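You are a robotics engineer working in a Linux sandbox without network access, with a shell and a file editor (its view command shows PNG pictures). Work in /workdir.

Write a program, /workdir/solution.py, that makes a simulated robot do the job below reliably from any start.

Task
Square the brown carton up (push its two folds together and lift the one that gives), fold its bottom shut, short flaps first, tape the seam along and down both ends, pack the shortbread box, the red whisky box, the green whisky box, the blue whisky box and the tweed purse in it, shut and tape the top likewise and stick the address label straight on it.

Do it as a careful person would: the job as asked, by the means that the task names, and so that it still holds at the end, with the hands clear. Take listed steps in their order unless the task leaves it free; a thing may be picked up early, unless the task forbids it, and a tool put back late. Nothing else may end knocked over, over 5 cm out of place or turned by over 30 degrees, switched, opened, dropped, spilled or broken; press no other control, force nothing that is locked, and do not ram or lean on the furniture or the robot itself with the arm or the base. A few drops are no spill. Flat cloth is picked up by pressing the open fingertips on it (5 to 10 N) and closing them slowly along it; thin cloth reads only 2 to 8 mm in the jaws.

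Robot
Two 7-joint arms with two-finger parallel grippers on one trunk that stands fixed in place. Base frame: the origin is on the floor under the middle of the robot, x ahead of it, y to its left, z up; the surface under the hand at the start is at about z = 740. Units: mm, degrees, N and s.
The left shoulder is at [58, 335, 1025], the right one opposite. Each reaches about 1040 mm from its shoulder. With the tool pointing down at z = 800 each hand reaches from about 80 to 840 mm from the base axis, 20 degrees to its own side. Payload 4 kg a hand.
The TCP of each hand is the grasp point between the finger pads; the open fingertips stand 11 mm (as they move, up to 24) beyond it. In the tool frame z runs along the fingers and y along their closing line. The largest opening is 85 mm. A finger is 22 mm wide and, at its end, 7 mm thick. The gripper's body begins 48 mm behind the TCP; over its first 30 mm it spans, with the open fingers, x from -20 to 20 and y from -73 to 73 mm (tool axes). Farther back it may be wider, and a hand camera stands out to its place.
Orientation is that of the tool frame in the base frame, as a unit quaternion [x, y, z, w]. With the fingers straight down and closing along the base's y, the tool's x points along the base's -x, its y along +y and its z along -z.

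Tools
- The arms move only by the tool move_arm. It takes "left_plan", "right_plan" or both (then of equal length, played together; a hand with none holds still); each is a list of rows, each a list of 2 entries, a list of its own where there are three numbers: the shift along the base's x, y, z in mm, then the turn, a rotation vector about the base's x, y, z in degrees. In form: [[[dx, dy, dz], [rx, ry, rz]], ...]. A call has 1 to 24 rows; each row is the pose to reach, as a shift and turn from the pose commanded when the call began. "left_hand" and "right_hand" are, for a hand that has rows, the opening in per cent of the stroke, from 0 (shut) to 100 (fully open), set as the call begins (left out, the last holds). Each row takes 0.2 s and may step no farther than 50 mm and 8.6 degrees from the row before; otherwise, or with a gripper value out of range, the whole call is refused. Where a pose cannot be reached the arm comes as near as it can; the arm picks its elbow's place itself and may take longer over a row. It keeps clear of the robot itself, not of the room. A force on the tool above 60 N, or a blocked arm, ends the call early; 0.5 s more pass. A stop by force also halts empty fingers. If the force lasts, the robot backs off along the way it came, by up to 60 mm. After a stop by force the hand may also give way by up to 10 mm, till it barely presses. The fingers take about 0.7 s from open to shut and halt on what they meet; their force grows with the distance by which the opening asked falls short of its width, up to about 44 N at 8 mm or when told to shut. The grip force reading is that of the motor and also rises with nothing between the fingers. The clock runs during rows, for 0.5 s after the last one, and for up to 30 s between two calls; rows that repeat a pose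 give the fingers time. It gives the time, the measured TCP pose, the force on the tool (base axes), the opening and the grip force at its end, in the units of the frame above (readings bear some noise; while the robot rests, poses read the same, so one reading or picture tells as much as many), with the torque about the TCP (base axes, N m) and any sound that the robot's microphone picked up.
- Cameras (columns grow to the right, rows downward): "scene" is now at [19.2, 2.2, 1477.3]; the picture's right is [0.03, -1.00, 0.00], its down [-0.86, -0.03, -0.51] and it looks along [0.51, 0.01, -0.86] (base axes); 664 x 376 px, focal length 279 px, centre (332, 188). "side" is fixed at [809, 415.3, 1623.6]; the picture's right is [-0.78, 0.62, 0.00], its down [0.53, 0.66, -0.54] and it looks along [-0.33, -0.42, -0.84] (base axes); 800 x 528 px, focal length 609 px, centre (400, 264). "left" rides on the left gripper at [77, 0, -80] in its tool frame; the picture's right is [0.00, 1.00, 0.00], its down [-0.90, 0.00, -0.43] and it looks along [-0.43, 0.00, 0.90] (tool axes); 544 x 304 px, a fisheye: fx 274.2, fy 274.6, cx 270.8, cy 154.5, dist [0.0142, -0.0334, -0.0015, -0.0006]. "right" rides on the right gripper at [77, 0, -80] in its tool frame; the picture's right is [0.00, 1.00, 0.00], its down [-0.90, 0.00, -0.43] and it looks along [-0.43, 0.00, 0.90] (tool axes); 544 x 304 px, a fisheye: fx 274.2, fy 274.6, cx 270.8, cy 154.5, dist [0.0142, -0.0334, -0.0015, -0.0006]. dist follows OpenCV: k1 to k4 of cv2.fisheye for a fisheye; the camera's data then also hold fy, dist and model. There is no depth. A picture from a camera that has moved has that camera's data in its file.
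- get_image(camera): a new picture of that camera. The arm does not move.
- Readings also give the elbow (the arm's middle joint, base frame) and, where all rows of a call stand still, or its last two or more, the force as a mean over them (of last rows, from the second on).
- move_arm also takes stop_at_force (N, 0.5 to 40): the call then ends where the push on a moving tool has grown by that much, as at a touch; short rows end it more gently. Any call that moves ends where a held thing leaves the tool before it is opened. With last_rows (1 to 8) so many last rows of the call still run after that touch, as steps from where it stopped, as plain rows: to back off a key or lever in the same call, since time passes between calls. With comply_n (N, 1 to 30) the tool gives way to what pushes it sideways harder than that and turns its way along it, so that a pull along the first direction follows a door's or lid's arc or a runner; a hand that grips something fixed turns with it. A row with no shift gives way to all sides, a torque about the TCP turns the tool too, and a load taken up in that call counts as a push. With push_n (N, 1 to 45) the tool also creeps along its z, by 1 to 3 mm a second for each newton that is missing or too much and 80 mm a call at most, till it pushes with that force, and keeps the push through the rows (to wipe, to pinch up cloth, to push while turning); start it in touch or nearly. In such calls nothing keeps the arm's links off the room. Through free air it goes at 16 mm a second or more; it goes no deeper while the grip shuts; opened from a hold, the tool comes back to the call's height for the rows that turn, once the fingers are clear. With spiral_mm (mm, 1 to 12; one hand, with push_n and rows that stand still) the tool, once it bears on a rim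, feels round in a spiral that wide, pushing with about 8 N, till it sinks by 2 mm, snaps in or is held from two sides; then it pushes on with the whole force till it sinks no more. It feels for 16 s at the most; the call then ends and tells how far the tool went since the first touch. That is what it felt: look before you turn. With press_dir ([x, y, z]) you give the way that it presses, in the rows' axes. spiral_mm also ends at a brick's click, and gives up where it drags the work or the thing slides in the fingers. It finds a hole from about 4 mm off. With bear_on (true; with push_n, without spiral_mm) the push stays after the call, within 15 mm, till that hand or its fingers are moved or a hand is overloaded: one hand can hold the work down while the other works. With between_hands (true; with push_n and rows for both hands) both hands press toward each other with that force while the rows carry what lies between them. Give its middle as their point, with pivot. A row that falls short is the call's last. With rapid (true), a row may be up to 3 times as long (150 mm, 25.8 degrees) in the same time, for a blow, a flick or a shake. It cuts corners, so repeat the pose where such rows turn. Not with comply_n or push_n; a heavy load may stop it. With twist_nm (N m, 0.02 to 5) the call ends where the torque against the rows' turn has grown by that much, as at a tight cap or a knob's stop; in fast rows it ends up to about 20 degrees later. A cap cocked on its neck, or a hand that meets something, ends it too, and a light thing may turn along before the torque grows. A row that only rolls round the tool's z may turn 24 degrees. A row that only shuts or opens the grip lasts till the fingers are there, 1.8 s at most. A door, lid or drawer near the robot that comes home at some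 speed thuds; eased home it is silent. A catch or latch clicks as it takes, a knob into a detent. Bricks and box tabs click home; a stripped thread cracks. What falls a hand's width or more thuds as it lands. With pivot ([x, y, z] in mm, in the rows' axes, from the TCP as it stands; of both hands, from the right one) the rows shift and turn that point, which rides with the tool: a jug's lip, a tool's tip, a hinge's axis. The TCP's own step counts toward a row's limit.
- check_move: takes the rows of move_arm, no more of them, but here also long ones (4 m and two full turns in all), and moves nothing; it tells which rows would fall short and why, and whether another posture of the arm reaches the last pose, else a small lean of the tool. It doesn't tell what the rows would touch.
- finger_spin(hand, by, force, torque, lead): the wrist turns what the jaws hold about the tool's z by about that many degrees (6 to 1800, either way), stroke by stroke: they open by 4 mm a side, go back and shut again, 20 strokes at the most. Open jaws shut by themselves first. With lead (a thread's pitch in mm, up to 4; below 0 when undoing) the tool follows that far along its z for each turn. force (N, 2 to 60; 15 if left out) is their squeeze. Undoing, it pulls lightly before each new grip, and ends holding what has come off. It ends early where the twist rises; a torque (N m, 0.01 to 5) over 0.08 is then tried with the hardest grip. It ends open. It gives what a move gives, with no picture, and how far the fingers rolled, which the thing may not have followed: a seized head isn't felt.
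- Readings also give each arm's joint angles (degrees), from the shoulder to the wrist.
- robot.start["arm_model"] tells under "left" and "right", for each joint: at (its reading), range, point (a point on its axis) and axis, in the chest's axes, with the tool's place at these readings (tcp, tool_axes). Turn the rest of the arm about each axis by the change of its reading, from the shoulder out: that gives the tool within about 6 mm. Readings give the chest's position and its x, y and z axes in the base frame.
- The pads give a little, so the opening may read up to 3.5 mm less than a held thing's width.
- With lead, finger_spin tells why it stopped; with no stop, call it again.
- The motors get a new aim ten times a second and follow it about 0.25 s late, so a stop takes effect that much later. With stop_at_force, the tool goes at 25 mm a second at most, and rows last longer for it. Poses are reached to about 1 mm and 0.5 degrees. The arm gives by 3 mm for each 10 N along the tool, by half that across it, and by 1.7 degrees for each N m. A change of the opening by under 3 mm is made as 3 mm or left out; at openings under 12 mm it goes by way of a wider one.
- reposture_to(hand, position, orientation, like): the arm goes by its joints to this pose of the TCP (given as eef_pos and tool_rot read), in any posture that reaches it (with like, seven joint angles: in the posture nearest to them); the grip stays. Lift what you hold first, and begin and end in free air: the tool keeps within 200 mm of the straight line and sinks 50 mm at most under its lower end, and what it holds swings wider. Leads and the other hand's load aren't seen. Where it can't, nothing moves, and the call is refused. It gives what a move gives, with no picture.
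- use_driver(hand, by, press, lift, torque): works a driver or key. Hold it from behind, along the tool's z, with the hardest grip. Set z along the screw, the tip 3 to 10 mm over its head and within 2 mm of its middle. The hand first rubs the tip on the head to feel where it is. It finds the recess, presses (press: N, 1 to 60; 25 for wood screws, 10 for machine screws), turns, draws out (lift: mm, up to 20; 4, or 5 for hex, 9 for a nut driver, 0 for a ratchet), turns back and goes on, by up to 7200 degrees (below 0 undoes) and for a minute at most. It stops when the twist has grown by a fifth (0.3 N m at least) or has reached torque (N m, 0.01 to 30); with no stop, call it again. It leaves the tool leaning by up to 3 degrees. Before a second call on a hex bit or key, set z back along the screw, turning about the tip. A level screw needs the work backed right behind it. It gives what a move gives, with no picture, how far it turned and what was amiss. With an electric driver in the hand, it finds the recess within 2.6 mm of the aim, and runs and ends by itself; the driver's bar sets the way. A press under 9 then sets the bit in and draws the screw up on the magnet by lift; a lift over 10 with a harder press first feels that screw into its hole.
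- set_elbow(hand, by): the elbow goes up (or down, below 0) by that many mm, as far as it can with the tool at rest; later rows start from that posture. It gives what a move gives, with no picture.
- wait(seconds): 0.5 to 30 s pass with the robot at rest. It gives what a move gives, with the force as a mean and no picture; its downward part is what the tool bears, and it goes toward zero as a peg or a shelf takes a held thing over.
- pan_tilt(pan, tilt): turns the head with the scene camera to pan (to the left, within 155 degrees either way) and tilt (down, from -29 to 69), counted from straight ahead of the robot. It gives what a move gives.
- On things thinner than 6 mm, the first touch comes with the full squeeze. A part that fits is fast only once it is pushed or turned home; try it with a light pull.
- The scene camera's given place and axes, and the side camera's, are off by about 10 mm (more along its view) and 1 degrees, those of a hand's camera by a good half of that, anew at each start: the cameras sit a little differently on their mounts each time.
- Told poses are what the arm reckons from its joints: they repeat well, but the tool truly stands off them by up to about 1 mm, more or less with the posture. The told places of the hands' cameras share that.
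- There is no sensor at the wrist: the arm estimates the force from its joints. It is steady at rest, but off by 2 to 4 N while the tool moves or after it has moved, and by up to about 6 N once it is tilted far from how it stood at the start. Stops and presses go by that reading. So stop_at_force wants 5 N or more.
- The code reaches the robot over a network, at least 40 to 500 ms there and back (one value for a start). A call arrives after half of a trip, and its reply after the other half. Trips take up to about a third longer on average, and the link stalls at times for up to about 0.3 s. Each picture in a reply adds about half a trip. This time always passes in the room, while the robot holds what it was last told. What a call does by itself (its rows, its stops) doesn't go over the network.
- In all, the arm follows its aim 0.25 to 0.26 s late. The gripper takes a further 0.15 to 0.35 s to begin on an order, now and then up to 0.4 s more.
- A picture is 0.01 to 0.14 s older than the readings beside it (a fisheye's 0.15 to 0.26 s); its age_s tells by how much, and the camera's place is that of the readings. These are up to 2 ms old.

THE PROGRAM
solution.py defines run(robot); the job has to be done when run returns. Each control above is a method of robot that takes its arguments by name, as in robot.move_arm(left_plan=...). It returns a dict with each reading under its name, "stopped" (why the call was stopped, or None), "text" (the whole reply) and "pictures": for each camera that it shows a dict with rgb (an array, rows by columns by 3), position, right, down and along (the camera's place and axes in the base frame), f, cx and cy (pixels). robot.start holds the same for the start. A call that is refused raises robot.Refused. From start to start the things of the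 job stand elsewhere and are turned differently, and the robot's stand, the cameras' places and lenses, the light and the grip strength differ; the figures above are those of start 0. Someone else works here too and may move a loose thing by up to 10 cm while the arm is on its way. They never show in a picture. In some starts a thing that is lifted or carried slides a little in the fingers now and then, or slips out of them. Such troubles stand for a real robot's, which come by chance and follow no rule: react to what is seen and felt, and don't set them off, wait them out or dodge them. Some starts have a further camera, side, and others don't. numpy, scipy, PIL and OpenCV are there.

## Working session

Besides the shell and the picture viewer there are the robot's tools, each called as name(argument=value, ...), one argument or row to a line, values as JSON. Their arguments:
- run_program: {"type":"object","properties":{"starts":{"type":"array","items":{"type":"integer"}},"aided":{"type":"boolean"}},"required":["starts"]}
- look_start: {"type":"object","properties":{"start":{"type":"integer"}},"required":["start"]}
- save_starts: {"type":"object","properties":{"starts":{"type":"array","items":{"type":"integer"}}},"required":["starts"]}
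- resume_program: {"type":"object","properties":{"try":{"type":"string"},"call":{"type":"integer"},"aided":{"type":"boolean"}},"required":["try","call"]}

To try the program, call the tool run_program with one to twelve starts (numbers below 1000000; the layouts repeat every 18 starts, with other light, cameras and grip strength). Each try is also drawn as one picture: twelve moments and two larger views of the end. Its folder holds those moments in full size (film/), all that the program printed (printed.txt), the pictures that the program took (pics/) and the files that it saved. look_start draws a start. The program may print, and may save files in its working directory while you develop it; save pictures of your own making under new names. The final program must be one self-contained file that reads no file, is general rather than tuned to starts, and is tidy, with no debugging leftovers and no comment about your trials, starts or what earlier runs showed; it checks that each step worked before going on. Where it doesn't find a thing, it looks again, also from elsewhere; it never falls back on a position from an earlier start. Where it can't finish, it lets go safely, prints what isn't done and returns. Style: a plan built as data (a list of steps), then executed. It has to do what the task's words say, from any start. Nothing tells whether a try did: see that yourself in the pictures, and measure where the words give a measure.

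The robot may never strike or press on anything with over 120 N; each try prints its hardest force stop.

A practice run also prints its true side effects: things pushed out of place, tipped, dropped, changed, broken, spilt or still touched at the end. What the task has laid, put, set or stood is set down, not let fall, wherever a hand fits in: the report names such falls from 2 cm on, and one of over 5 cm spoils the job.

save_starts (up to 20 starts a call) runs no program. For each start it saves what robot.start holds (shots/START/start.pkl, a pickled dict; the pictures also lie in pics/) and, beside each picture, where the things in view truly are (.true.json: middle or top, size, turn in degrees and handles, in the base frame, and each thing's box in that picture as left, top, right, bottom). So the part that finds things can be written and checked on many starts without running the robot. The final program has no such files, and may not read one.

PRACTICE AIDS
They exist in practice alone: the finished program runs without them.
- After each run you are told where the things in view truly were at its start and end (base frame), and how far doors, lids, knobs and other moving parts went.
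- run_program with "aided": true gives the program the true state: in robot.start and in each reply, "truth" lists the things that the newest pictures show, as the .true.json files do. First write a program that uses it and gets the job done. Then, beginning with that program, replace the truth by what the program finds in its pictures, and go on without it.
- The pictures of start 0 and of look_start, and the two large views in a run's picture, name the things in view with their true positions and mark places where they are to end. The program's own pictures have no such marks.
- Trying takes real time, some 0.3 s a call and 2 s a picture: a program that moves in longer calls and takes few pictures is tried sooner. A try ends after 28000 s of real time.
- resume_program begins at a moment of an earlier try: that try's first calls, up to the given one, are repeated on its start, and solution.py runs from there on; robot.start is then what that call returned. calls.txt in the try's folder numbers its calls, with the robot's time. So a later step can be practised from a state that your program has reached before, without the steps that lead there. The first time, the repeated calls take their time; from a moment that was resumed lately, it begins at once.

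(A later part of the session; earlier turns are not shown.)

```bash
cd /workdir && cat src/b_vision.py; cat mk.py
```

```text
# ---------------------------------------------------------------- finding the things

class Senses(Arms):
    """Knows where the things are, from the pictures."""

    def __init__(self, robot):
        super().__init__(robot)
        self.mounts = {c: np.eye(4) for c in CAMERAS}  # how each camera sits off its told place
        self.gains = {c: np.ones(3) for c in CAMERAS}
        self.room = flat_pose(200, 0, 0)  # the middle of the table's front edge; till it is seen, as near as may be
        self.flat = self.carton = self.gun = self.label = self.in_hand = None
        self.gun_home = self.gun_spot = None  # where the gun lay at first, and where it is to be put down
        self.gun_fell = False
        self.label_spot = None  # where the label has been stuck on
        self.things = {}
        self.flaps = np.zeros((2, 2))  # of the bottom and the top, the angles of the short and the long flaps
        self.corner = 90
        self.missed = False  # whether the last look with the hands poised found nothing

    def view(self, camera, loaded=True):
        balls = []
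        for h in HANDS:
            extra = [vec(*[(0, side * (self.width(h) / 2 + out), z, radius) for side in (1, -1)
                           for out, z, radius in ((5, 10, 19), (8, -12, 21), (22, -36, 25))])] + self.load[h] * loaded
            arm = np.c_[arm_balls(h, self.joints(h), extra)]
            balls += [arm[22:]] if h == camera else [arm[:10], arm[12:]]
        picture = self.robot.get_image(camera=camera)["pictures"][camera]
        return View(camera, picture, np.vstack(balls), self.mounts[camera], self.gains[camera])

    def look(self, loaded=True):
        return [self.view(camera, loaded) for camera in CAMERAS]

    def look_round(self, *pans):
        views = []
        for pan in (*pans, 0):
            self.robot.pan_tilt(pan=pan, tilt=58)
            views.append(self.view("scene"))
        return views

    def look_from(self, target, *choices):
        """A view down on a target, by the hand and from the height, direction and slant that suit the arms best."""
        def paths(hand, height, yaw, slant=0.4):
            ahead = turn(Z, yaw * SIDE[hand]) @ X
            return {hand: [viewpoint(target + (Z - slant * ahead) * height, target, -ahead)]}

        (hand, path), = paths(*self.easiest(paths, *choices)).items()
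        self.park(HANDS[hand == "left"])
        self.travel(hand, *path)
        return self.view(hand)

    def upper_flaps(self):
        """The angles of the short and the long flaps at the end that is up."""
        return self.flaps[int(self.carton[2, 2] > 0)]

    def top(self):
        """The middle of the upper face as it is with the flaps shut; x runs along the seam."""
        return flat_pose(*self.carton[:2, 3], wrap(yaw_of(self.carton), 180), self.carton[2, 3] + HALF[2] + CARD)

    def carton_at(self, place, skew=0, *bends):
        flaps = self.flaps[:, [1, 0, 1, 0]]
        flaps[int(place[2, 2] > 0), :len(bends)] += bends
        return carton_shape(place, flaps, self.corner + skew)

    def others(self, name):
        """The blocks of everything that may hide this thing."""
        shapes = {n: box_shape(n, place) for n, place in self.things.items()}
        if self.carton is not None:
            shapes["carton"] = self.carton_at(self.carton)
        if self.gun is not None and self.in_hand is None:
            shapes["tape gun"] = {None: gun_blocks(self.gun)}
        if self.label is not None:
            shapes["label"] = label_shape(self.label)
        return [b for n, shape in shapes.items() if n != name for b in blocks_of(shape)]

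    def locate(self, name, views, shape_at, guesses, spread=(), step=12):
        """The best fit of a shape from any of the guesses: its place and further parameters, or None."""
        best, least = None, 0.55
        for guess in guesses:
            if least > 0.8 and norm((guess - best[0])[:3, 3]) + norm(difference(guess, best[0])[1]) < 15:
                break
            values, share, doubt = fit(views, lambda v: shape_at(moved(guess, v), *v[3:]), (20, 20, 10, *spread),
                                       self.others(name), step=step)
            self.note(name, moved(guess, values), values, share, doubt)
            if share > least and doubt[:3].max() < 5:
                best, least = (moved(guess, values), values[3:]), share + 0.05
        return best

    def note(self, *args):
        pass

    def anywhere(self, views, shape_at, rest, period=360):
        """Likely places of a thing that rests like this on the free part of the table."""
        return search(views, shape_at, self.room @ pose(280 * X) @ rest, (288, 480), range(0, period, 12), 12, 4)

    def find(self, name, shape_at, old, within, spread=(), rests=()):
        """Looks for a thing near its old place, and then from elsewhere and everywhere.

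        With within, the hands are poised for it and stay so; the thing may then have moved by that much."""
        views = self.look()
        for attempt in range(4):
            guesses = [old] + search(views, shape_at, old, (120, 120), range(-48, 49, 12), count=4)
            if attempt > 1 or rests:
                for rest in rests or [pose(Z * (old[2, 3] - TABLE), old[:3, :3])]:
                    guesses += self.anywhere([views[attempt > 0], views[-1]], shape_at, rest)
            found = self.locate(name, views, shape_at, guesses, spread)
            if within:
                self.missed = not found and not self.missed
                found = found or (old, np.zeros(len(spread)))
                if self.missed or sum(norm(d) for d in difference(old, found[0])) > within:
                    old[:] = found[0]
                    raise Moved(f"the {name} has moved")
            if found:
                return found
            free = [h for h in HANDS if not self.load[h]]
            self.park(*free)
            views = self.look_round(20 * (-1) ** attempt) + [self.view(h) for h in HANDS]
            if attempt:
                views.append(self.look_from(old[:3, 3], free, (260 + 40 * attempt, 190), (0, -45, 45)))
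        raise Trouble(f"the {name} is not to be seen")

    def find_flat(self, within=None):
        self.flat = self.find("flat carton", flat_shape, self.flat, within)[0]

    def find_gun(self, within=None):
        self.gun = self.find("tape gun", gun_shape, self.gun, within, rests=GUN_RESTS * self.gun_fell)[0]
        self.gun_fell = False

    def find_label(self, within=None):
        self.label = self.find("label", label_shape, self.label, within)[0]

    def find_thing(self, name, within=None):
        self.things[name] = self.find(name, lambda place: box_shape(name, place), self.things[name], within)[0]

    def find_carton(self, within=None):
        self.carton, values = self.find("carton", self.carton_at, self.carton, within, (2, 10, 10, 10, 10))
        self.corner += values[0]

    def find_held_gun(self):
        def grip(v):
            return pose((v[1], 0, v[2])) @ self.in_hand @ pose(rot=turn(Y, v[0]))

        views, tool, fits = self.look(loaded=False), self.tool("right"), []
        for guess in vec((0, 0, 0), (-12, -6, 0), (0, -20, 0), (-25, -10, 0), (-45, -15, 0)):
            values, share, doubt = fit(views, lambda v: gun_shape(tool @ inv(grip(guess + v))), (8, 5, 2),
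                                       self.others("tape gun"), step=6)
            self.note("held gun", tool @ inv(grip(guess + values)), guess + values, share, doubt)
            fits.append((share - 0.04 * guess.any(), grip(guess + values)))
            if share > 0.7:
                break
        self.in_hand = max(fits, key=lambda f: f[0])[1]
        self.load["right"] = [gun_balls(self.in_hand)]

    def find_held_label(self):
        def grip(v):
            return pose((-48, 22, 0)) @ inv(moved(pose((-48, 22, 0)), v)) @ self.label_grip

        def shape_of(v):
            return label_shape(self.tool("right") @ inv(grip(v)) @ pose(rot=turn(X, v[3])), 26 + v[4])

        values, share, _ = fit(self.look(loaded=False)[:2], shape_of, (4, 4, 8, 4, 8), [], step=6)
        print("held label", values, round(100 * share))
        if share < 0.45:
            self.load["right"] = []
            raise Trouble("the label is not in the hand")
        self.label_grip = grip(values)

    def balance(self, views):
        """Evens out the cameras' colours, by the green of the table."""
        points = vec(*product(range(390, 700, 12), range(-700, 700, 12), [TABLE]))
        for camera in CAMERAS:
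            rgb = np.concatenate([v.sample(v.rgb, points) for v in views if v.name == camera])
            green = (rgb[:, 1] - rgb[:, 0]) / (rgb.sum(1) + 30)
            gain = TABLE_COLOUR / np.median(rgb[green > np.percentile(green, 70)], 0)
            self.gains[camera] *= gain
            for view in views:
                view.rgb *= np.float32(gain if view.name == camera else 1)

    def first_sight(self, name, views, shape_at, height, period):
        for pan in (0, 20, -20):
            views = self.look_round(pan) + views if pan else views
            found = self.locate(name, views, shape_at, self.anywhere(views[:1], shape_at, pose(Z * height), period))
            if found:
                return found[0]
        raise Trouble(f"the {name} is not to be seen")

    def calibrate(self, views):
        """Finds how the cameras sit on their mounts, from views of the flat carton."""
        def shape_of(v):
            for camera, change in zip(CAMERAS, v[3:].reshape(3, 6)):
                self.mounts[camera][:] = pose(change[:3], Rotation.from_rotvec(np.radians(change[3:])).as_matrix())
            return flat_shape(moved(self.flat, v))

        spread = [30, 30, 5] + [8, 8, 14, 0.8, 0.8, 0.8] + [4, 4, 8, 0.4, 0.4, 0.4] * 2
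        values, share, doubt = fit(views, shape_of, spread, [], (40, 20, 8, 3, 3))
        shape_of(values)
        self.flat = moved(self.flat, values)
        self.note("flat carton", self.flat, values, share, doubt)
        if share < 0.7:
            raise Moved("the cameras disagree about the flat carton")

    def find_room(self, views):
        """Finds the table: its front by the edge, and its place along that by where the green lies."""
        def refined(room, *reaches):
            return moved(room, fit(views, lambda v: table_shape(moved(room, v)), (50, 15, 5), [], reaches, 30)[0])

        def green(room):
            strip = at(room, list(product(range(20, 251, 15), range(-1100, 1025, 10), [0])))
            return sum((v.sample(v.likeness("table"), strip) - 0.12).sum() for v in views)

        front = refined(search(views, table_shape, flat_pose(300, 0, 0), (200, 0), range(-21, 22, 3), 20, 1)[0], 150, 60, 25)
        self.room = refined(max((front @ pose(Y * aside) for aside in range(-400, 401, 10)), key=green), 25, 10)

    def survey(self):
        self.park(*HANDS)
        views = self.look_round(25, -25)[::-1] + [self.view(h) for h in HANDS]
        self.balance(views)
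        self.find_room(views)
        flat = self.first_sight("flat carton", views[:1], flat_shape, 0, 360)

        def slots(frame):
            lines = [at(frame, [(s, t, 11) for t in (-115, -100, -85, -70, 70, 85, 100, 115)]) for s in range(28, 53, 3)]
            light = [views[0].read(views[0].rgb, views[0].project(line)[None]).mean() for line in lines]
            return min(light[2:-2]) / (light[0] + light[-1])

        self.flat = min(flat, flat @ pose(SHORT * X, turn(Z, 180)), key=slots)
        views += [self.look_from(at(self.flat, X * SHORT / 2), [h], [height], yaws)
                  for h in HANDS for height, *yaws in ((320, 0), (200, 90), (280, 180, 165, -165))]
        self.park(*HANDS)
        self.calibrate(views)
        self.find_room(views)
        views = self.look_round(15, -15)[::-1] + [self.view(h) for h in HANDS]
        self.gun = self.first_sight("tape gun", views, gun_shape, 29, 360)
        self.gun_home = self.gun_spot = self.gun.copy()
        label = self.first_sight("label", views, label_shape, 75, 180)
        self.label = moved(label, (0, 0, 180 * (label[:3, 0] @ self.room[:3, 0] < 0)))
        for name, size in GOODS.items():
            self.things[name] = self.first_sight(name, views, lambda place: box_shape(name, place), size[2] / 2, 180)

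    def check_square(self):
        standing, self.carton = self.carton, None
        if not self.locate("carton", self.look(), self.carton_at, [standing, standing @ pose(25 * X)], (5,)):
            self.park(*HANDS)
            if self.locate("flat carton", self.look(), flat_shape, [self.flat]):
                raise Trouble("the carton has not opened")
        self.carton = standing
        self.find_carton()
        if abs(self.corner - 90) > 18:
            raise Trouble("the carton does not stand square")

    def check_flaps(self, short, long, allowance=0.05):
        """Makes sure that the upper flaps now stand at these angles rather than as before."""
        views, flaps, shares = self.look(), self.upper_flaps(), []
        before = flaps.copy()
        for flaps[:] in (before, (short, long)):
            shares.append(fit(views, lambda v: self.carton_at(moved(self.carton, v), *v[3:]), (20, 20, 10, 2, 5, 5, 5, 5),
                              self.others("carton"))[1])
        print("flaps", np.round(100 * vec(*shares)))
        if shares[1] < shares[0] - allowance:
            flaps[:] = before
            raise Trouble("the flaps have not stayed as they were bent")

    def tape_shown(self, views, along, height):
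        """By how much the carton is more orange on the seam's line than beside it; nan if no view shows it."""
        walls, excess = blocks_of(self.carton_at(self.carton)), [np.nan]
        for view in views:
            on, beside = (view.sample(view.hues() @ np.float32((1, -1)), at(self.top(), list(product(
                [along], np.r_[asides, -asides], height + vec(-3, 0, 3)))), walls) for asides in (vec(6, 10, 14), vec(34, 39, 44)))
            if min(len(on), len(beside)) > 5:
                excess.append(np.median(on) - np.median(beside))
        return np.fmax.reduce(excess)

    def check_tape(self):
        self.check_flaps(90, 90)
        self.find_carton()
        self.grip(left=85, right=85)
        far_end = at(self.top(), (135, 0, -20))
        views = self.look() + [self.look_from(far_end, HANDS, [165], (180, 150, -150), (0.45, 0.3))]
        marks = [*product([-116], (-42, -30, -18)), *product(range(-96, 97, 16), [5])]
        in_light = vec(*[self.tape_shown(views, *mark) for mark in marks])
        in_shade = vec(*[self.tape_shown(views, 116, height) for height in (-16, -24, -32)])
        print("tape", np.round(in_light), in_shade)
        if (in_light < 5).any() or in_shade.mean() < 1.6:
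            raise Trouble("the tape does not cover the seam and both ends")

    def shows_colour(self, colour, points):
        """The share of these points at which the cameras see a colour."""
        walls = blocks_of(self.carton_at(self.carton))
        share = np.r_[0, *[v.sample(v.likeness(colour), points, walls) for v in self.look()]].mean()
        print(colour, round(100 * share))
        return share

    def check_label(self):
        self.label = self.label_spot
        self.park(*HANDS)
        self.find_carton()
        self.find_label()
        on_top = inv(self.top()) @ self.label
        print("label", on_top[:3, 3], wrap(yaw_of(on_top), 180))
        if abs(wrap(yaw_of(on_top), 180)) > 4:
            raise Trouble("the label is not straight")
# mk.py [run:step[>from]] [stop=name] [k=json...]: builds solution.py for development
import sys,json,glob,re,os
cfg={'gun':1,'goods':1,'loud':0,'flaps':'bt'}
open('/workdir/solution.py','w').write('def run(robot): print("BUILD FAILED")\n')
for a in sys.argv[1:]:
    if '=' in a:
        k,v=a.split('=',1)
        try: cfg[k]=json.loads(v)
        except Exception: cfg[k]=v
    else:
        run,step=a.split(':'); step,_,frm=step.partition('>'); run,_,st=run.partition('.'); d=glob.glob(f'/workdir/runs/{int(run):03d}_start{st or "*"}')[0]
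        cfg['state']=f'{d}/st_{step}.pkl'; cfg['from']=frm or step
        cfg['call']=int(re.search(rf'== {step} (?:from )?call (\d+)',''.join(open(p).read() for p in (d+'/printed.txt',d+'/out.txt') if os.path.exists(p))).group(1))
        m=re.search(rf'== {step} (?:from )?call \d+ t=([\d.]+)',''.join(open(p).read() for p in (d+'/printed.txt',d+'/out.txt') if os.path.exists(p)))
        if m:
            C=[l.split() for l in open(d+'/calls.txt') if l[0].isdigit()]
            cfg['call']=int(min(C,key=lambda c:(abs(float(c[1])-float(m.group(1))),abs(int(c[0])-cfg['call'])))[0])
        print('resume',os.path.basename(d),cfg['call'])
json.dump(cfg,open('/workdir/dev.json','w'))
src=['a_core','b_fit','b_vision','c_job','dev']
open('/workdir/solution.py','w').write(''.join(open(f'/workdir/src/{f}.py').read() for f in src))
compile(open('/workdir/solution.py').read(),'solution.py','exec')
```

```bash
cd /workdir && cat src/dev.py | cut -c1-220
```

```text
import json, pickle, os, traceback
from scipy import optimize
np.set_printoptions(precision=1, suppress=True, linewidth=170)
import builtins
say = builtins.print
def print(*a, **k): builtins.print(*a, **{**k, 'flush': True}, file=sys.stdout if MOCK else OUT)
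import sys
MOCK = False
OUT = open('out.txt', 'w')
CFG = json.load(open('/workdir/dev.json'))


class Counting:
    def __init__(s, robot, n): s.r, s.n, s.start, s.Refused = robot, n, robot.start, robot.Refused
    def __getattr__(s, k):
        def call(**kw):
            r = getattr(s.r, k)(**kw)
            s.n += 1; s.last = r
            return r
        return call


def tr(reply):
    out = []
    for t in reply.get('truth', []):
        n = t['name']
        if CFG.get('goods') and n[:3] in ('sho', 'whi', 'twe') and t['centre'][2] > 700 and 'conn' not in n: out.append(f"{n[0]}{t['centre']}y{t['yaw']:.0f}t{t['tilt']}")
        if CFG.get('label') and 'label' in n: out.append(f"{n[:3]}{t['centre']}y{t['yaw']:.0f}t{t['tilt']}s{t['size']}")
        if CFG.get('label'): continue
        if not (n.startswith('brown carton') or 'tape' in n): continue
        n = n.replace('brown carton', 'C').replace(' flap', '').replace('bottom', 'b').replace('top', 't')
        if 'now' in t:
            if n[-1] in CFG.get('flaps', 'b') or 'wall' in n: out.append(f"{n[2].upper()}{n[-1] if 'wall' not in n else 'w'}{t['now']:.0f}")
        elif n == 'C': out.append(f"C{t['centre']}y{t['yaw']:.0f}t{t['tilt']}")
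        elif n == 'C inside': pass
        elif 'gun' in n: out.append(f"G{t['centre']}y{t['yaw']:.0f}t{t['tilt']}") if CFG.get('gun') else None
        else: out.append(str(t))
    return ' '.join(sorted(out)).replace('.0', '').replace(', ', ',')


def ints(v): return ','.join(str(int(round(x))) for x in v)


def report(s):
    l = s.state
    ex = [t.split('; the commanded')[0] for t in l['text'].split('\n') if t and not t.startswith(('time', 'left_', 'right_', 'chest', 'head', 'stops so')) and 'joints allow' not in t]
    line = f"{s.robot.n} " + ' '.join(f"{h[0]}{ints(l[h + '_eef_pos'])} F{ints(l[h + '_ft_force'])} w{l[h + '_grip_width']:.0f}" for h in HANDS) + ' ' + tr(l)
    LOG.write(line + ' ' + str(ex or '') + ' q ' + ints(s.joints('left')) + ' ' + ints(s.joints('right')) + '\n'); LOG.flush()
    if ex and CFG.get('loud', 1): print(s.robot.n, [e[:110] for e in ex])


def snap(s, *cams):
    for c in cams:
        try: s.robot.get_image(camera=c)
        except s.robot.Refused: pass


Arms.report = report
Arms.snap = snap
_rate = Arms.rate
def rate(s, hand, path, **kw):
    q, c = _rate(s, hand, path, **kw)
    QUIET or LOG.write(f'  rate {hand} {c[0]:.0f}\n')
    return q, c
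Arms.rate = rate
_route = Arms.route
def route(s, hand, goal):
    r = _route(s, hand, goal)
    if r is None:
        for q in (s.joints(hand), goal):
            c, rad = arm_balls(hand, q, s.load[hand]); D = np.array([distance_to([b], c) - rad for b in OWN_BODY + s.obstacles()])
            LOG.write(f'  NOROUTE {hand} q {ints(q)} gap {s.clearance(hand, q):.0f} static {D.min():.0f} at {np.unravel_index(D.argmin(), D.shape)}\n'.replace('np.int64', ''))
    return r
Arms.route = route
_easiest = Job.easiest
def easiest(s, paths_of, *choices, avoid=()):
    global QUIET
    QUIET = True
    r = sorted((round(s.awkwardness(paths_of(*c), avoid)), c) for c in product(*choices))
    QUIET = False
    LOG.write('  easiest ' + ' '.join(f"{a}:{[round(v) if isinstance(v, (float, np.floating)) else v for v in c]}".replace(' ', '') for a, c in r[:9]) + '\n')
    return r[0][1]
Job.easiest = easiest
QUIET = False
SKIP = ('robot', 'state', 'obstacles', 'random')


def true_pose(name, T, j):
    get = lambda n: [t for t in T if t['name'] == n]
    for c in get('brown carton')[:1]:
        if name == 'flat carton': return flat_pose(*c['centre'][:2], c['yaw'])
        if name == 'carton':
            old = j.carton; new = pose(old[:3, 3], turn(Z, wrap(c['yaw'] - yaw_of(old), 180) * (abs(old[2, 0]) < .5)) @ old[:3, :3])
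            n = new[:3, 1] * np.sign(new[:3, 1] @ (old[:3, 3] - c['centre']))
            new[:2, 3] = (c['centre'] + n * 76.5 + new[:3, 0] * 75 * cos(j.corner))[:2]; return new
    for c in get('red tape gun')[:name == 'tape gun']: return flat_pose(*c['centre'][:2], c['yaw']) @ pose((142, -51, 29))
    for c in get('address label')[:name == 'label']: return flat_pose(*c['centre'][:2], c['yaw'] + 90, 815)
    if name in GOODS:
        for t in [t for t in T if t['name'] in name and norm(j.things[name][:3, 3] - t['centre']) < 40][:1]: return flat_pose(*t['centre'][:2], t['yaw'])


SEEN = []
_view = Senses.view
def view(s, camera, loaded=True):
    v = _view(s, camera, loaded)
    if not MOCK: SEEN.append((camera, s.robot.last)); del SEEN[:-3]
    return v
Senses.view = view
_look = Senses.look
def look(s, loaded=True):
    views = _look(s, loaded)
    tag = [f.name for f in traceback.extract_stack()][-3:-1]
    pics = {c: {**r['pictures'][c], 'rgb': cv2.imencode('.png', r['pictures'][c]['rgb'])[1]} for c, r in SEEN}
    pickle.dump(dict(tag=tag, pics=pics, truth=[t for c, r in SEEN for t in r.get('truth', [])], state={k: v for k, v in s.state.items() if k != 'pictures'},
                     job={k: v for k, v in s.__dict__.items() if k not in SKIP}), open(f'look_{s.robot.n:04d}.pkl', 'wb'))
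    return views
Senses.look = look
NOTES = []
def note(s, name, place, values, share, doubt):
    NOTES.append((share, place)); LOG.write(f'  fit {s.robot.n} {name} {ints(place[:3, 3])} y{yaw_of(place):.0f} v{ints(values[:9])} {100 * share:.0f}% d{doubt[:3]}\n')
Senses.note = note
_fhg = Senses.find_held_gun
def fhg(s):
    NOTES.clear(); _fhg(s); a, b = difference(GUN_GRIP, s.in_hand); print(f'held {a[0]:.0f},{a[2]:.0f},{b[1]:.0f}d {100 * max(n[0] for n in NOTES):.0f}%')
Senses.find_held_gun = fhg
_find = Senses.find
def find(s, name, shape_at, old, within, spread=(), rests=()):
    NOTES.clear(); was = old.copy()
    try: return _find(s, name, shape_at, old, within, spread, rests)
    finally:
        share, new = max(NOTES, key=lambda n: n[0]); T = true_pose(name, [t for c, r in SEEN for t in r.get('truth', [])], s)
        off = lambda a, b: np.r_[(a - b)[:2, 3], wrap(difference(b, a)[1][2], 180)]
        e = off(new, new if T is None else T)
        if share < .62 or norm(e) > 4.5 or norm(off(new, was)) > 14: print(f'[{s.robot.n} {name} {100 * share:.0f}% by {ints(off(new, was))} err {ints(e)}]', end=' ')
Senses.find = find
NAMES = 'survey square bottomup short1 crease lengthwise long1 tape1 onside upright spread pack1 pack2 pack3 pack4 pack5 shut2 place2 tape2 place3 label gunback check3'.split()
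assert len(NAMES) == len(PLAN)


def traced(f):
    def g(job, *a):
        LOG.write(f'-- {f.__name__} {job.robot.n}\n')
        try: f(job, *a)
        except Exception as e: print('!!', job.robot.n, [f'{x.name}:{x.lineno}' for x in traceback.extract_tb(e.__traceback__)][1:3], end=' '); raise
    return g


def run(robot):
    global LOG
    LOG = open('log.txt', 'w', buffering=1)
    cv2.setNumThreads(1)
    job = Job(Counting(robot, CFG.get('call', 0)))
    first = 0
    if CFG.get('state'):
        job.__dict__.update(pickle.load(open(CFG['state'], 'rb')))
        first = (NAMES + ['END']).index(CFG['from'])
    if CFG.get('pre'): exec(open(CFG['pre']).read(), {**globals(), 'job': job})
    for name, (step, *actions) in list(zip(NAMES + ['END'], PLAN + [('',)]))[first:]:
        pickle.dump({k: v for k, v in job.__dict__.items() if k not in SKIP}, open(f'st_{name}.pkl', 'wb'))
        print(f'\n== {name} from call {job.robot.n} t={job.state["time"]:.1f}'); LOG.write(f'== {name} {job.robot.n}\n')
        if name == CFG.get('stop'): break
        if not carry_out(job, name, [(traced(f), *a) for f, *a in actions]):
            say('FAILED', name); job.snap('side', 'scene'); carry_out(job, 'let go', [(Job.let_go,)], 2); break
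    if CFG.get('post'): exec(open(CFG['post']).read(), {**globals(), 'job': job})
```

```bash
cd /workdir && cat lg.sh; ./lg.sh 70.11 95 115 200 g; cat runs/070_start11/printed.txt | head -30; cat runs/070_start43/printed.txt | head -40
```

```text
#!/bin/bash
# lg.sh run[.start] from_call to_call [width] [goods]
r=${1%.*}; s='*'; [[ $1 == *.* ]] && s=${1#*.}
if [ -z "$5" ]; then f='s/ [swt]\[[^ ]*//g; s/ [BFLR][bt]-?[0-9]+//g; s/ [BR]w[0-9]+//g'; elif [ $5 = g ]; then f='s/ G\[[^ ]*//g; s/ [BFLR][btw]-?[0-9]+//g'; else f='s/ [swtG]\[[^ ]*//g'; fi
awk -v a=$2 -v b=$3 '$1>=a && $1<=b && $1 ~ /^[0-9]+$/' runs/$(printf %03d $r)_start$s/log.txt | sed -E "s/ q .*//; $f" | cut -c1-${4:-170}
97 l330,400,1080 F-1,0,1 w85 r545,-153,1000 F5,2,-3 w44 C[473,143,746]y-89t2 
98 l330,400,1080 F-1,0,1 w85 r786,-103,1017 F1,0,0 w44 C[473,143,746]y-89t2 
99 l330,400,1080 F-1,0,1 w85 r544,59,888 F2,-1,-2 w44 C[473,143,746]y-89t2 
103 l330,400,1080 F0,-1,2 w85 r531,49,783 F-4,-5,11 w46 C[473,143,746]y-89t2 
104 l330,400,1080 F0,-1,2 w85 r532,49,782 F-1,-3,9 w25 C[473,143,745]y-88t2 
105 l330,400,1080 F-1,0,2 w85 r577,-52,1071 F0,0,-6 w22 C[473,143,742]y-88t0 
106 l330,400,1080 F0,1,1 w85 r496,-221,1071 F0,0,-3 w22 C[473,143,742]y-88t0 
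107 l330,400,1080 F-1,2,0 w85 r346,-225,997 F1,1,1 w18 C[473,143,742]y-88t0 ['stopped in row 15 (right hand): the held thing left the tool']
108 l330,400,1080 F-2,-1,0 w85 r331,-225,779 F3,1,2 w18 C[473,143,742]y-88t0 ['heard: thud']
109 l330,400,1080 F-2,0,0 w85 r331,-225,780 F3,1,2 w44 C[473,143,742]y-88t0 
110 l330,400,1080 F-2,0,0 w85 r347,-225,892 F3,3,0 w44 C[473,143,742]y-88t0 
111 l330,400,1080 F-1,0,0 w85 r613,-100,997 F0,0,-1 w44 C[473,143,742]y-88t0 
112 l330,400,1080 F-2,0,0 w85 r672,-459,1036 F-1,1,1 w44 C[473,143,742]y-88t0 
113 l330,400,1080 F0,1,-1 w85 r330,-400,1080 F2,1,-2 w44 C[473,143,742]y-88t0 
drop 7 53
fetch 59 169,-21 0,1 -158
drop 5 89
fetch 95 319,-284 0,1 -68
FAILED 6
drop 7 54
fetch 69 291,-115 -1,0 -147
drop 5 99
fetch 105 240,-306 0,1 -72
fetch 125 119,-347 -1,0 -92
fetch 147 179,-164 0,-1 10
drop 6 181
fetch 187 342,-206 -1,0 -93
drop 4 219
drop 7 236
fetch 260 350,-22 -1,0 -136
FAILED 0
```

```bash
cd /workdir; ./lg.sh 70.43 105 147 200 | sed -E 's/l330,400,1080 F[-0-9,]+ w85//; s/C\[[^ ]*//'; grep -n "side" runs/070_start43/calls.txt | head -30
```

```text
107  r534,-326,1000 F-2,1,2 w44  G[521,-244,778]y-73t2 
108  r766,-294,995 F-1,3,1 w44  G[521,-244,778]y-73t2 
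109  r469,-133,888 F-2,1,1 w44  G[521,-244,778]y-73t2 Lw2 
113  r467,-132,780 F-3,-1,10 w45  Lw2 
114  r465,-133,780 F-5,-2,12 w22  Lw2 
115  r505,-242,1072 F-1,1,-3 w22  G[548,-258,936]y-12t86 
116  r476,-387,1044 F-2,2,-2 w22  G[510,-379,912]y-125t92 
117  r331,-374,1000 F1,1,-1 w17  G[403,-314,792]y-101t90 ['stopped in row 13 (right hand): the held thing left the tool']
118  r313,-373,783 F-5,-3,12 w20  G[402,-316,794]y-98t90 
119  r314,-373,783 F-2,-2,2 w44  G[402,-315,794]y-97t90 
120  r329,-373,888 F0,0,0 w44  G[400,-314,792]y-91t90 
121  r330,-400,1080 F-2,0,0 w44  G[400,-314,792]y-91t90 
127  r330,-400,1080 F-2,0,0 w54 G[400,-314,792]y-91t90 
128  r340,-93,1145 F-3,-1,2 w54 
129  r618,-34,1183 F-2,1,2 w54  
130  r408,-186,878 F-2,0,0 w54 G[400,-314,792]y-91t90 Lw2 
134  r406,-189,772 F1,0,7 w56 G[400,-314,792]y-91t90 Lw2 
135  r404,-189,777 F-2,-1,19 w35 G[408,-314,795]y-87t98 Lw2 
136  r402,-306,1070 F-2,0,-5 w34 G[384,-335,935]y-122t97 
137  r479,-388,1096 F0,0,-3 w34 G[535,-393,969]y-5t90 
138  r478,-386,1058 F-2,2,-1 w25 G[346,-344,771]y1t172 ['stopped in row 4 (right hand): the held thing left the tool']
139  r299,-372,888 F-2,0,0 w29 G[344,-326,766]y14t174 
140  r313,-381,806 F0,-1,2 w29 G[344,-326,766]y14t174 
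141  r313,-381,806 F-1,0,2 w54 G[344,-326,766]y14t174 
142  r325,-420,897 F-1,0,2 w54 G[344,-326,766]y14t174 
143  r330,-400,1080 F-2,-1,-1 w54 G[344,-326,766]y14t174 
```

```bash
cd /workdir && cat src/b_fit.py
```

```text
# ---------------------------------------------------------------- shapes: blocks by colour

def carton_shape(place, flaps, corner=90):
    """flaps holds, for the bottom and the top, the angles of the four flaps, a long one first."""
    slant = SHORT / 2 * vec(cos(corner), -sin(corner), 0)
    folds = [-X * LONG / 2 - slant, X * LONG / 2 - slant, X * LONG / 2 + slant, -X * LONG / 2 + slant]
    plates = []
    for k, (a, b) in enumerate(zip(folds, folds[1:] + folds)):
        wall, half, height = place @ pose((a + b) / 2, axes(Z, b - a)), norm(b - a) / 2, HALF[2] - 3.5 * (k % 2)
        plates.append(block(wall, (-half, 0, -height), (half, CARD, height)))
        for end, angles in zip((-1, 1), flaps):
            hinge = wall @ pose(Z * end * height, turn(X, end * angles[k]))
            tip = end * (FLAP + 2 * (k % 2))
            plates.append(block(hinge, (3.5 - half, 0, min(0, tip)), (half - 3.5, CARD, max(0, tip))))
    return {"card": plates}


def flat_shape(flat):
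    """The upper layer of the flat carton, whose frame lies in the middle of the long wall beneath."""
    long, short = flat @ pose((40, 0, 11.5)), flat @ pose((40, 0, 11.5), turn(Y, -2))
    return {"card": [block(short, (-151, -47, -0.2), (0, 47, 0)), block(short, (-147.7, -125.7, -0.2), (0, 125.7, 0)),
                     block(long, (0, -50.5, -0.2), (221, 50.5, 0)), block(long, (0, -127, -0.2), (217.7, 127, 0))]}


def disc(frame, radius, half_height):
    half = vec(radius, radius * np.tan(np.radians(11.25)), half_height)
    return [block(frame @ pose(rot=turn(Z, 22.5 * k)), -half, half) for k in range(8)]


def gun_shape(gun):
    roll = gun @ pose((-104.2, 60, 0))
    return {"tape": disc(roll, 53.2, 24),
            None: [block(gun, (-60, -12, -29), (12, 40, 29)), block(gun, (-180, 8, -29), (-50, 75, -27))],
            "red": [block(gun, (-295, 23.5, -16), (-165, 45.5, 16)), *disc(roll @ pose(24 * Z), 38, 0.5)]}


GUN_RESTS = [pose(29 * Z), pose(12 * Z, turn(Y, -7) @ turn(X, 90)),  # on its back, an edge, its face, the other edge
             pose(29 * Z, turn(X, 180)), pose(146 * Z, turn(Y, -21) @ turn(X, 270))]


def label_shape(label, droop=0):
    """The label's x runs along it. Held at its near end, it droops by this angle at the far one."""
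    hinge, strips = label @ pose(-57 * X), []
    for length, part in ((24, 0), (24, 0.6), (24, 0.28), (42, 0.12)):
        hinge = hinge @ pose(rot=turn(Y, droop * part))
        strips.append(block(hinge, (0, -38, -0.2), (length, 38, 0.2)))
        hinge = hinge @ pose(length * X)
    return {"white": strips}


def table_shape(room):
    return {"table": [block(room, (7, -1105, -1), (705, 1025, 0))]}


def box_shape(name, place):
    half = vec(*GOODS[name]) / 2 - vec(4, 2.5, 5) * ("purse" in name)  # the purse's edges are round
    return {name.split()[0]: [block(place, -half, half)]}


def blocks_of(shape):
    return [b for blocks in shape.values() for b in blocks]


def edge_points(half, step):
    """Points along the edges of a block, in its own frame, and the edges' directions."""
    points, ways = [], []
    for k in np.flatnonzero(half > 3):
        n = int(np.ceil(2 * half[k] / step))
        for corner in product(*[(0,) if i == k else (-h, h) for i, h in enumerate(half)]):
            points.append(corner + np.outer((2 * np.arange(n) + 1) / n - 1, half * np.eye(3)[k]))
            ways.append(np.tile(np.eye(3)[k], (n, 1)))
    return np.concatenate(points), np.concatenate(ways)


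def rims(blocks):
    """Points along the edges of these blocks."""
    return np.concatenate([at(inv(into), edge_points(half, 15)[0]) for into, half in blocks])


def meetings(blocks, eye, points):
    """For each block and point, the part of the way from eye to point at which the ray enters the block."""
    parts = np.full((len(blocks) + 1, len(points)), np.inf)
    for part, (into, half) in zip(parts, blocks):
        start, way = at(into, eye), (points - eye) @ into[:3, :3].T + 1e-9
        near = ((-np.sign(way) * half - start) / way).max(1)
        met = (near > 0) & (near < ((np.sign(way) * half - start) / way).min(1))
        part[met] = near[met]
    return parts


# ---------------------------------------------------------------- pictures

TABLE_COLOUR = vec(93, 110, 87)  # each camera's pictures are balanced to show the table like this
COLOURS = {  # excess of red and of blue over green, in per cent: a pale and a deep shade, and a tolerance
    "table": ((-1.5, -6.5), (-6, -8), 3), "card": ((9, -10), (17, -17.5), 3.3), "tape": ((18, -19), (21, -21), 4),
    "red": ((17, -4.5), (46, -5), 4.5), "green": ((-9, -13), (-21, -19), 4), "blue": ((-2.5, 7), (-9, 22), 5),
    "shortbread": ((9, -17.5), (15, -28), 4), "tweed": ((3.8, -9), (4.5, -11), 2.5), "white": ((-0.5, 1.5), (2, -2.5), 4)}
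AROUND = unit(vec(*[d for d in product((-1, 0, 1), repeat=3) if any(d)]))


class View:
    """A picture and its camera. The balls cover the robot, whose pixels are left out."""

    def __init__(self, name, picture, balls, mount, gain):
        self.name, self.mount, self.maps = name, mount, {}
        self.told = pose(picture["position"], axes(vec(*picture["along"]), vec(*picture["right"])))
        self.focal, self.centre = vec(picture["f"], picture.get("fy", picture["f"])), vec(picture["cx"], picture["cy"])
        self.fisheye = picture.get("dist")
        self.rgb = cv2.GaussianBlur(np.float32(picture["rgb"] * gain), (0, 0), 0.6)
        self.free = np.zeros(self.rgb.shape[:2], np.float32)
        self.free[3:-3, 3:-3] = 1
        for ball in balls[at(inv(self.told), balls[:, :3])[:, 2] > 0]:
            cv2.fillConvexPoly(self.free, cv2.convexHull(np.int32(self.project(ball[:3] + AROUND * ball[3]))), 0)

    @property
    def eye(self):
        return (self.told @ self.mount)[:3, 3]

    def project(self, points):
        p = at(inv(self.told @ self.mount), points)
        aside = np.hypot(p[..., 0], p[..., 1]) + 1e-9
        if self.fisheye is None:
            scale = 1 / np.maximum(p[..., 2], aside / 20)
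        else:
            angle = np.arctan2(aside, p[..., 2])
            scale = angle / aside * np.where(angle < 1.08, np.polyval([*self.fisheye[::-1], 1], angle ** 2), 1.2)
        return p[..., :2] * scale[..., None] * self.focal + self.centre - 0.5

    def read(self, image, pixels):
        return cv2.remap(image, np.float32(pixels), None, cv2.INTER_LINEAR)

    def sample(self, image, points, blocks=()):
        """What an image of this view holds at those of the points that neither the robot nor a block hides."""
        pixels = self.project(points)[None]
        return self.read(image, pixels)[(self.read(self.free, pixels) > 0.5) & (meetings(blocks, self.eye, points).min(0) > 1)]

    def hues(self):
        return 100 * (self.rgb[..., ::2] - self.rgb[..., 1:2]) / (self.rgb @ np.ones((3, 1), np.float32) + 40)

    def likeness(self, colour):
        """For each pixel, from 0 to 1, whether it has this colour, in light or in shade."""
        if colour not in self.maps:
            pale, deep, tolerance = (np.float32(v) for v in COLOURS[colour])
            light, hue = self.rgb @ np.ones(3, np.float32), self.hues() - pale
            hue -= np.clip(hue @ (deep - pale) / norm(deep - pale) ** 2, 0, 1)[..., None] * (deep - pale)
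            bright = np.clip((light - 380) / 100 if colour == "white" else light / 40, 0, 1)
            self.maps[colour] = bright / (1 + ((hue[..., 0] ** 2 + hue[..., 1] ** 2) / tolerance ** 2) ** 2)
        return self.maps[colour]

    def outline(self, shape, others, step):
        """Points where a colour of the shape ends in this view: their block, place in it, and outward direction."""
        blocks = blocks_of(shape)
        colours = np.array([str(c) for c, part in shape.items() for _ in part] + ["None"] * (len(others) + 1))
        found = []
        for k, (into, half) in enumerate(blocks):
            local, ways = edge_points(half, step)
            facing = np.sign(local) * at(into, self.eye) > half
            on_rim = ((facing & (ways == 0)).sum(1) == 1) & (colours[k] != "None")
            outward = unit(np.cross(local - at(into, self.eye), ways))
            outward *= np.sign((outward * local).sum(1))[:, None]
            found.append(np.c_[np.full(len(local), k), local, at(inv(into), local), outward @ into[:3, :3]][on_rim])
        found = np.concatenate(found)
        index, points, outward = found[:, 0].astype(int), found[:, 4:7], found[:, 7:]
        pixel = norm(points - self.eye)[:, None] / self.focal[0]
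        keep = self.read(self.free, self.project(points)[None])[0] > 0.5
        for aside in (-1.5, 0.1, 1, 2.5, 5):
            parts = meetings(blocks + others, self.eye, (points + outward * pixel * aside)[keep])
            same = (colours[parts.argmin(0)] == colours[index[keep]]) & np.isfinite(parts.min(0))
            keep[keep] = same if aside < 0 else ~same & ((parts.min(0) > 1) | (aside > 2))
        return index[keep], found[keep, 1:4], points[keep], outward[keep], colours[index[keep]]

    def edges(self, points, outward, colours, reach):
        """The pixels, within reach (mm) of these points, where their colours end; the normals; how clear each is."""
        pixels = self.project(points)
        normals = unit(self.project(points + 0.2 * outward) - pixels)
        span = np.clip(reach * self.focal[0] / norm(points - self.eye), 2.5, 45)
        steps = np.arange(-np.ceil(span.max()) - 5, np.ceil(span.max()) + 5.1, 0.5)
        lines = pixels[:, None] + normals[:, None] * steps[:, None]
        beside = [lines + k * normals[:, None, ::-1] * (1, -1) for k in (-1.2, 0, 1.2)]
        tones = np.mean([self.read(self.rgb, b) for b in beside], 0)
        like = np.zeros(lines.shape[:2])
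        for colour in set(colours):
            like[colours == colour] = np.mean([self.read(self.likeness(colour), b[colours == colour]) for b in beside], 0)
        like = ndimage.uniform_filter1d(like, 5, 1)
        change = np.roll(tones, -2, 1) - np.roll(tones, 2, 1)
        change = norm(change - 0.7 * change.mean(2, keepdims=True))
        faint = 2 + 0.06 * tones.mean(2)
        clear = np.maximum(0, np.roll(like, 5, 1) - 0.8 * np.roll(like, -5, 1)) * change / (change + faint)
        peak = (change >= np.roll(change, 1, 1)) & (change > np.roll(change, -1, 1))
        merit = clear * peak * np.maximum(0, 1 - (steps / span[:, None]) ** 4)
        rows, best = np.arange(len(points)), merit.argmax(1).clip(1, len(steps) - 2)
        before, top, after = (change[rows, best + k] for k in (-1, 0, 1))
        finer = np.clip(0.25 * (after - before) / (2 * top - before - after + 1e-9), -0.3, 0.3)
        return lines[rows, best] + normals * finer[:, None], normals, merit[rows, best]


def moved(place, by):
    """A pose after a shift along x and y, and a turn on the spot."""
    return pose(place[:3, 3] + (by[0], by[1], 0), turn(Z, by[2]) @ place[:3, :3])


def fit(views, shape_of, spread, others, reaches=(20, 8, 3), step=12):
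    """The parameters with which a shape's outline best meets the edges in the views.

    Also gives the share of the outline that was met, and how uncertain each parameter stays."""
    def misses(values):
        frames = inv(np.array([into for into, _ in blocks_of(shape_of(values))]))
        out = []
        for view, index, local, pixels, normals, blur, _ in marks:
            points = np.einsum("nij,nj->ni", frames[index, :3, :3], local) + frames[index, :3, 3]
            out.append(((view.project(points) - pixels) * normals).sum(1) / blur)
        return np.concatenate(out)

    values, spread = np.zeros(len(spread)), vec(*spread)
    for reach in reaches:
        shape, marks = shape_of(values), []
        for view in views:
            index, local, points, outward, colours = view.outline(shape, others, step)
            if len(index):
                pixels, normals, clear = view.edges(points, outward, colours, reach)
                blur = 0.5 + 0.6 * view.focal[0] / norm(points - view.eye)
                marks.append((view, index, local, pixels, normals, blur, clear))
        if not marks:
            return values, 0, spread
        clear, miss = np.concatenate([m[-1] for m in marks]), misses(values)
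        slopes = np.array([(misses(values + nudge) - miss) / 0.01 for nudge in 0.01 * np.eye(len(values))]).T
        change = 0 * values
        for tolerance in np.geomspace(reach, max(1, reach / 6), 8):
            weights = clear * (clear > 0.08) / (1 + ((miss + slopes @ change) / tolerance) ** 2) ** 2 / 3
            normal = slopes.T * weights @ slopes + np.diag(spread ** -2)
            change = -np.linalg.solve(normal, slopes.T * weights @ miss + values / spread ** 2)
        values = values + change
    met = (clear > 0.08) & (np.abs(misses(values)) < 2.5)
    return values, met.sum() / (len(met) + 5), np.sqrt(np.diag(inv(normal)))


def search(views, shape_at, centre, span, turns, step=10, count=3):
    """The places round a centre at which the views best show a shape's colours, and not around it."""
    shape, marks = shape_at(pose(rot=centre[:3, :3])), {}
    for colour in filter(None, shape):
        inner = np.concatenate([at(inv(into), edge_points(half, 20)[0] * np.maximum(0, 1 - 6 / half))
                                for into, half in shape[colour]])
        inner = inner[np.unique(inner // 16, axis=0, return_index=True)[1]]
        covers = [b for other in shape if other != colour for b in shape[other]]
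        inner = inner[meetings(covers, 1e4 * Z, inner).min(0) >= meetings(shape[colour], 1e4 * Z, inner).min(0)]
        ring = np.concatenate([inner + 30 * way for way in (X, -X, Y, -Y)])
        ring = ring[distance_to(blocks_of(shape), ring) > 12]
        mix = np.random.default_rng(0).permutation
        marks[colour] = np.r_[np.resize(mix(inner), (80, 3)), np.resize(mix(ring), (40, 3))]
    spots = centre[:3, 3] + vec(*product(*[np.arange(-s, s + 1, step) for s in span], [0]))
    scores = np.zeros((len(turns), len(spots)))
    for view, colour in product(views, marks):
        votes = (view.likeness(colour) - 0.5) * view.free
        for row, angle in zip(scores, turns):
            pixels = view.project(spots[:, None] + marks[colour] @ turn(Z, angle).T)
            row += view.read(votes, pixels) @ np.repeat((1, -0.7), (80, 40))
    places = []
    for _ in range(count):
        i, j = np.unravel_index(scores.argmax(), scores.shape)
        places.append(pose(spots[j], turn(Z, turns[i]) @ centre[:3, :3]))
        scores[np.ix_(np.abs(vec(*turns) - turns[i]) < 25, norm(spots - spots[j]) < 35)] = -np.inf
    return places
```

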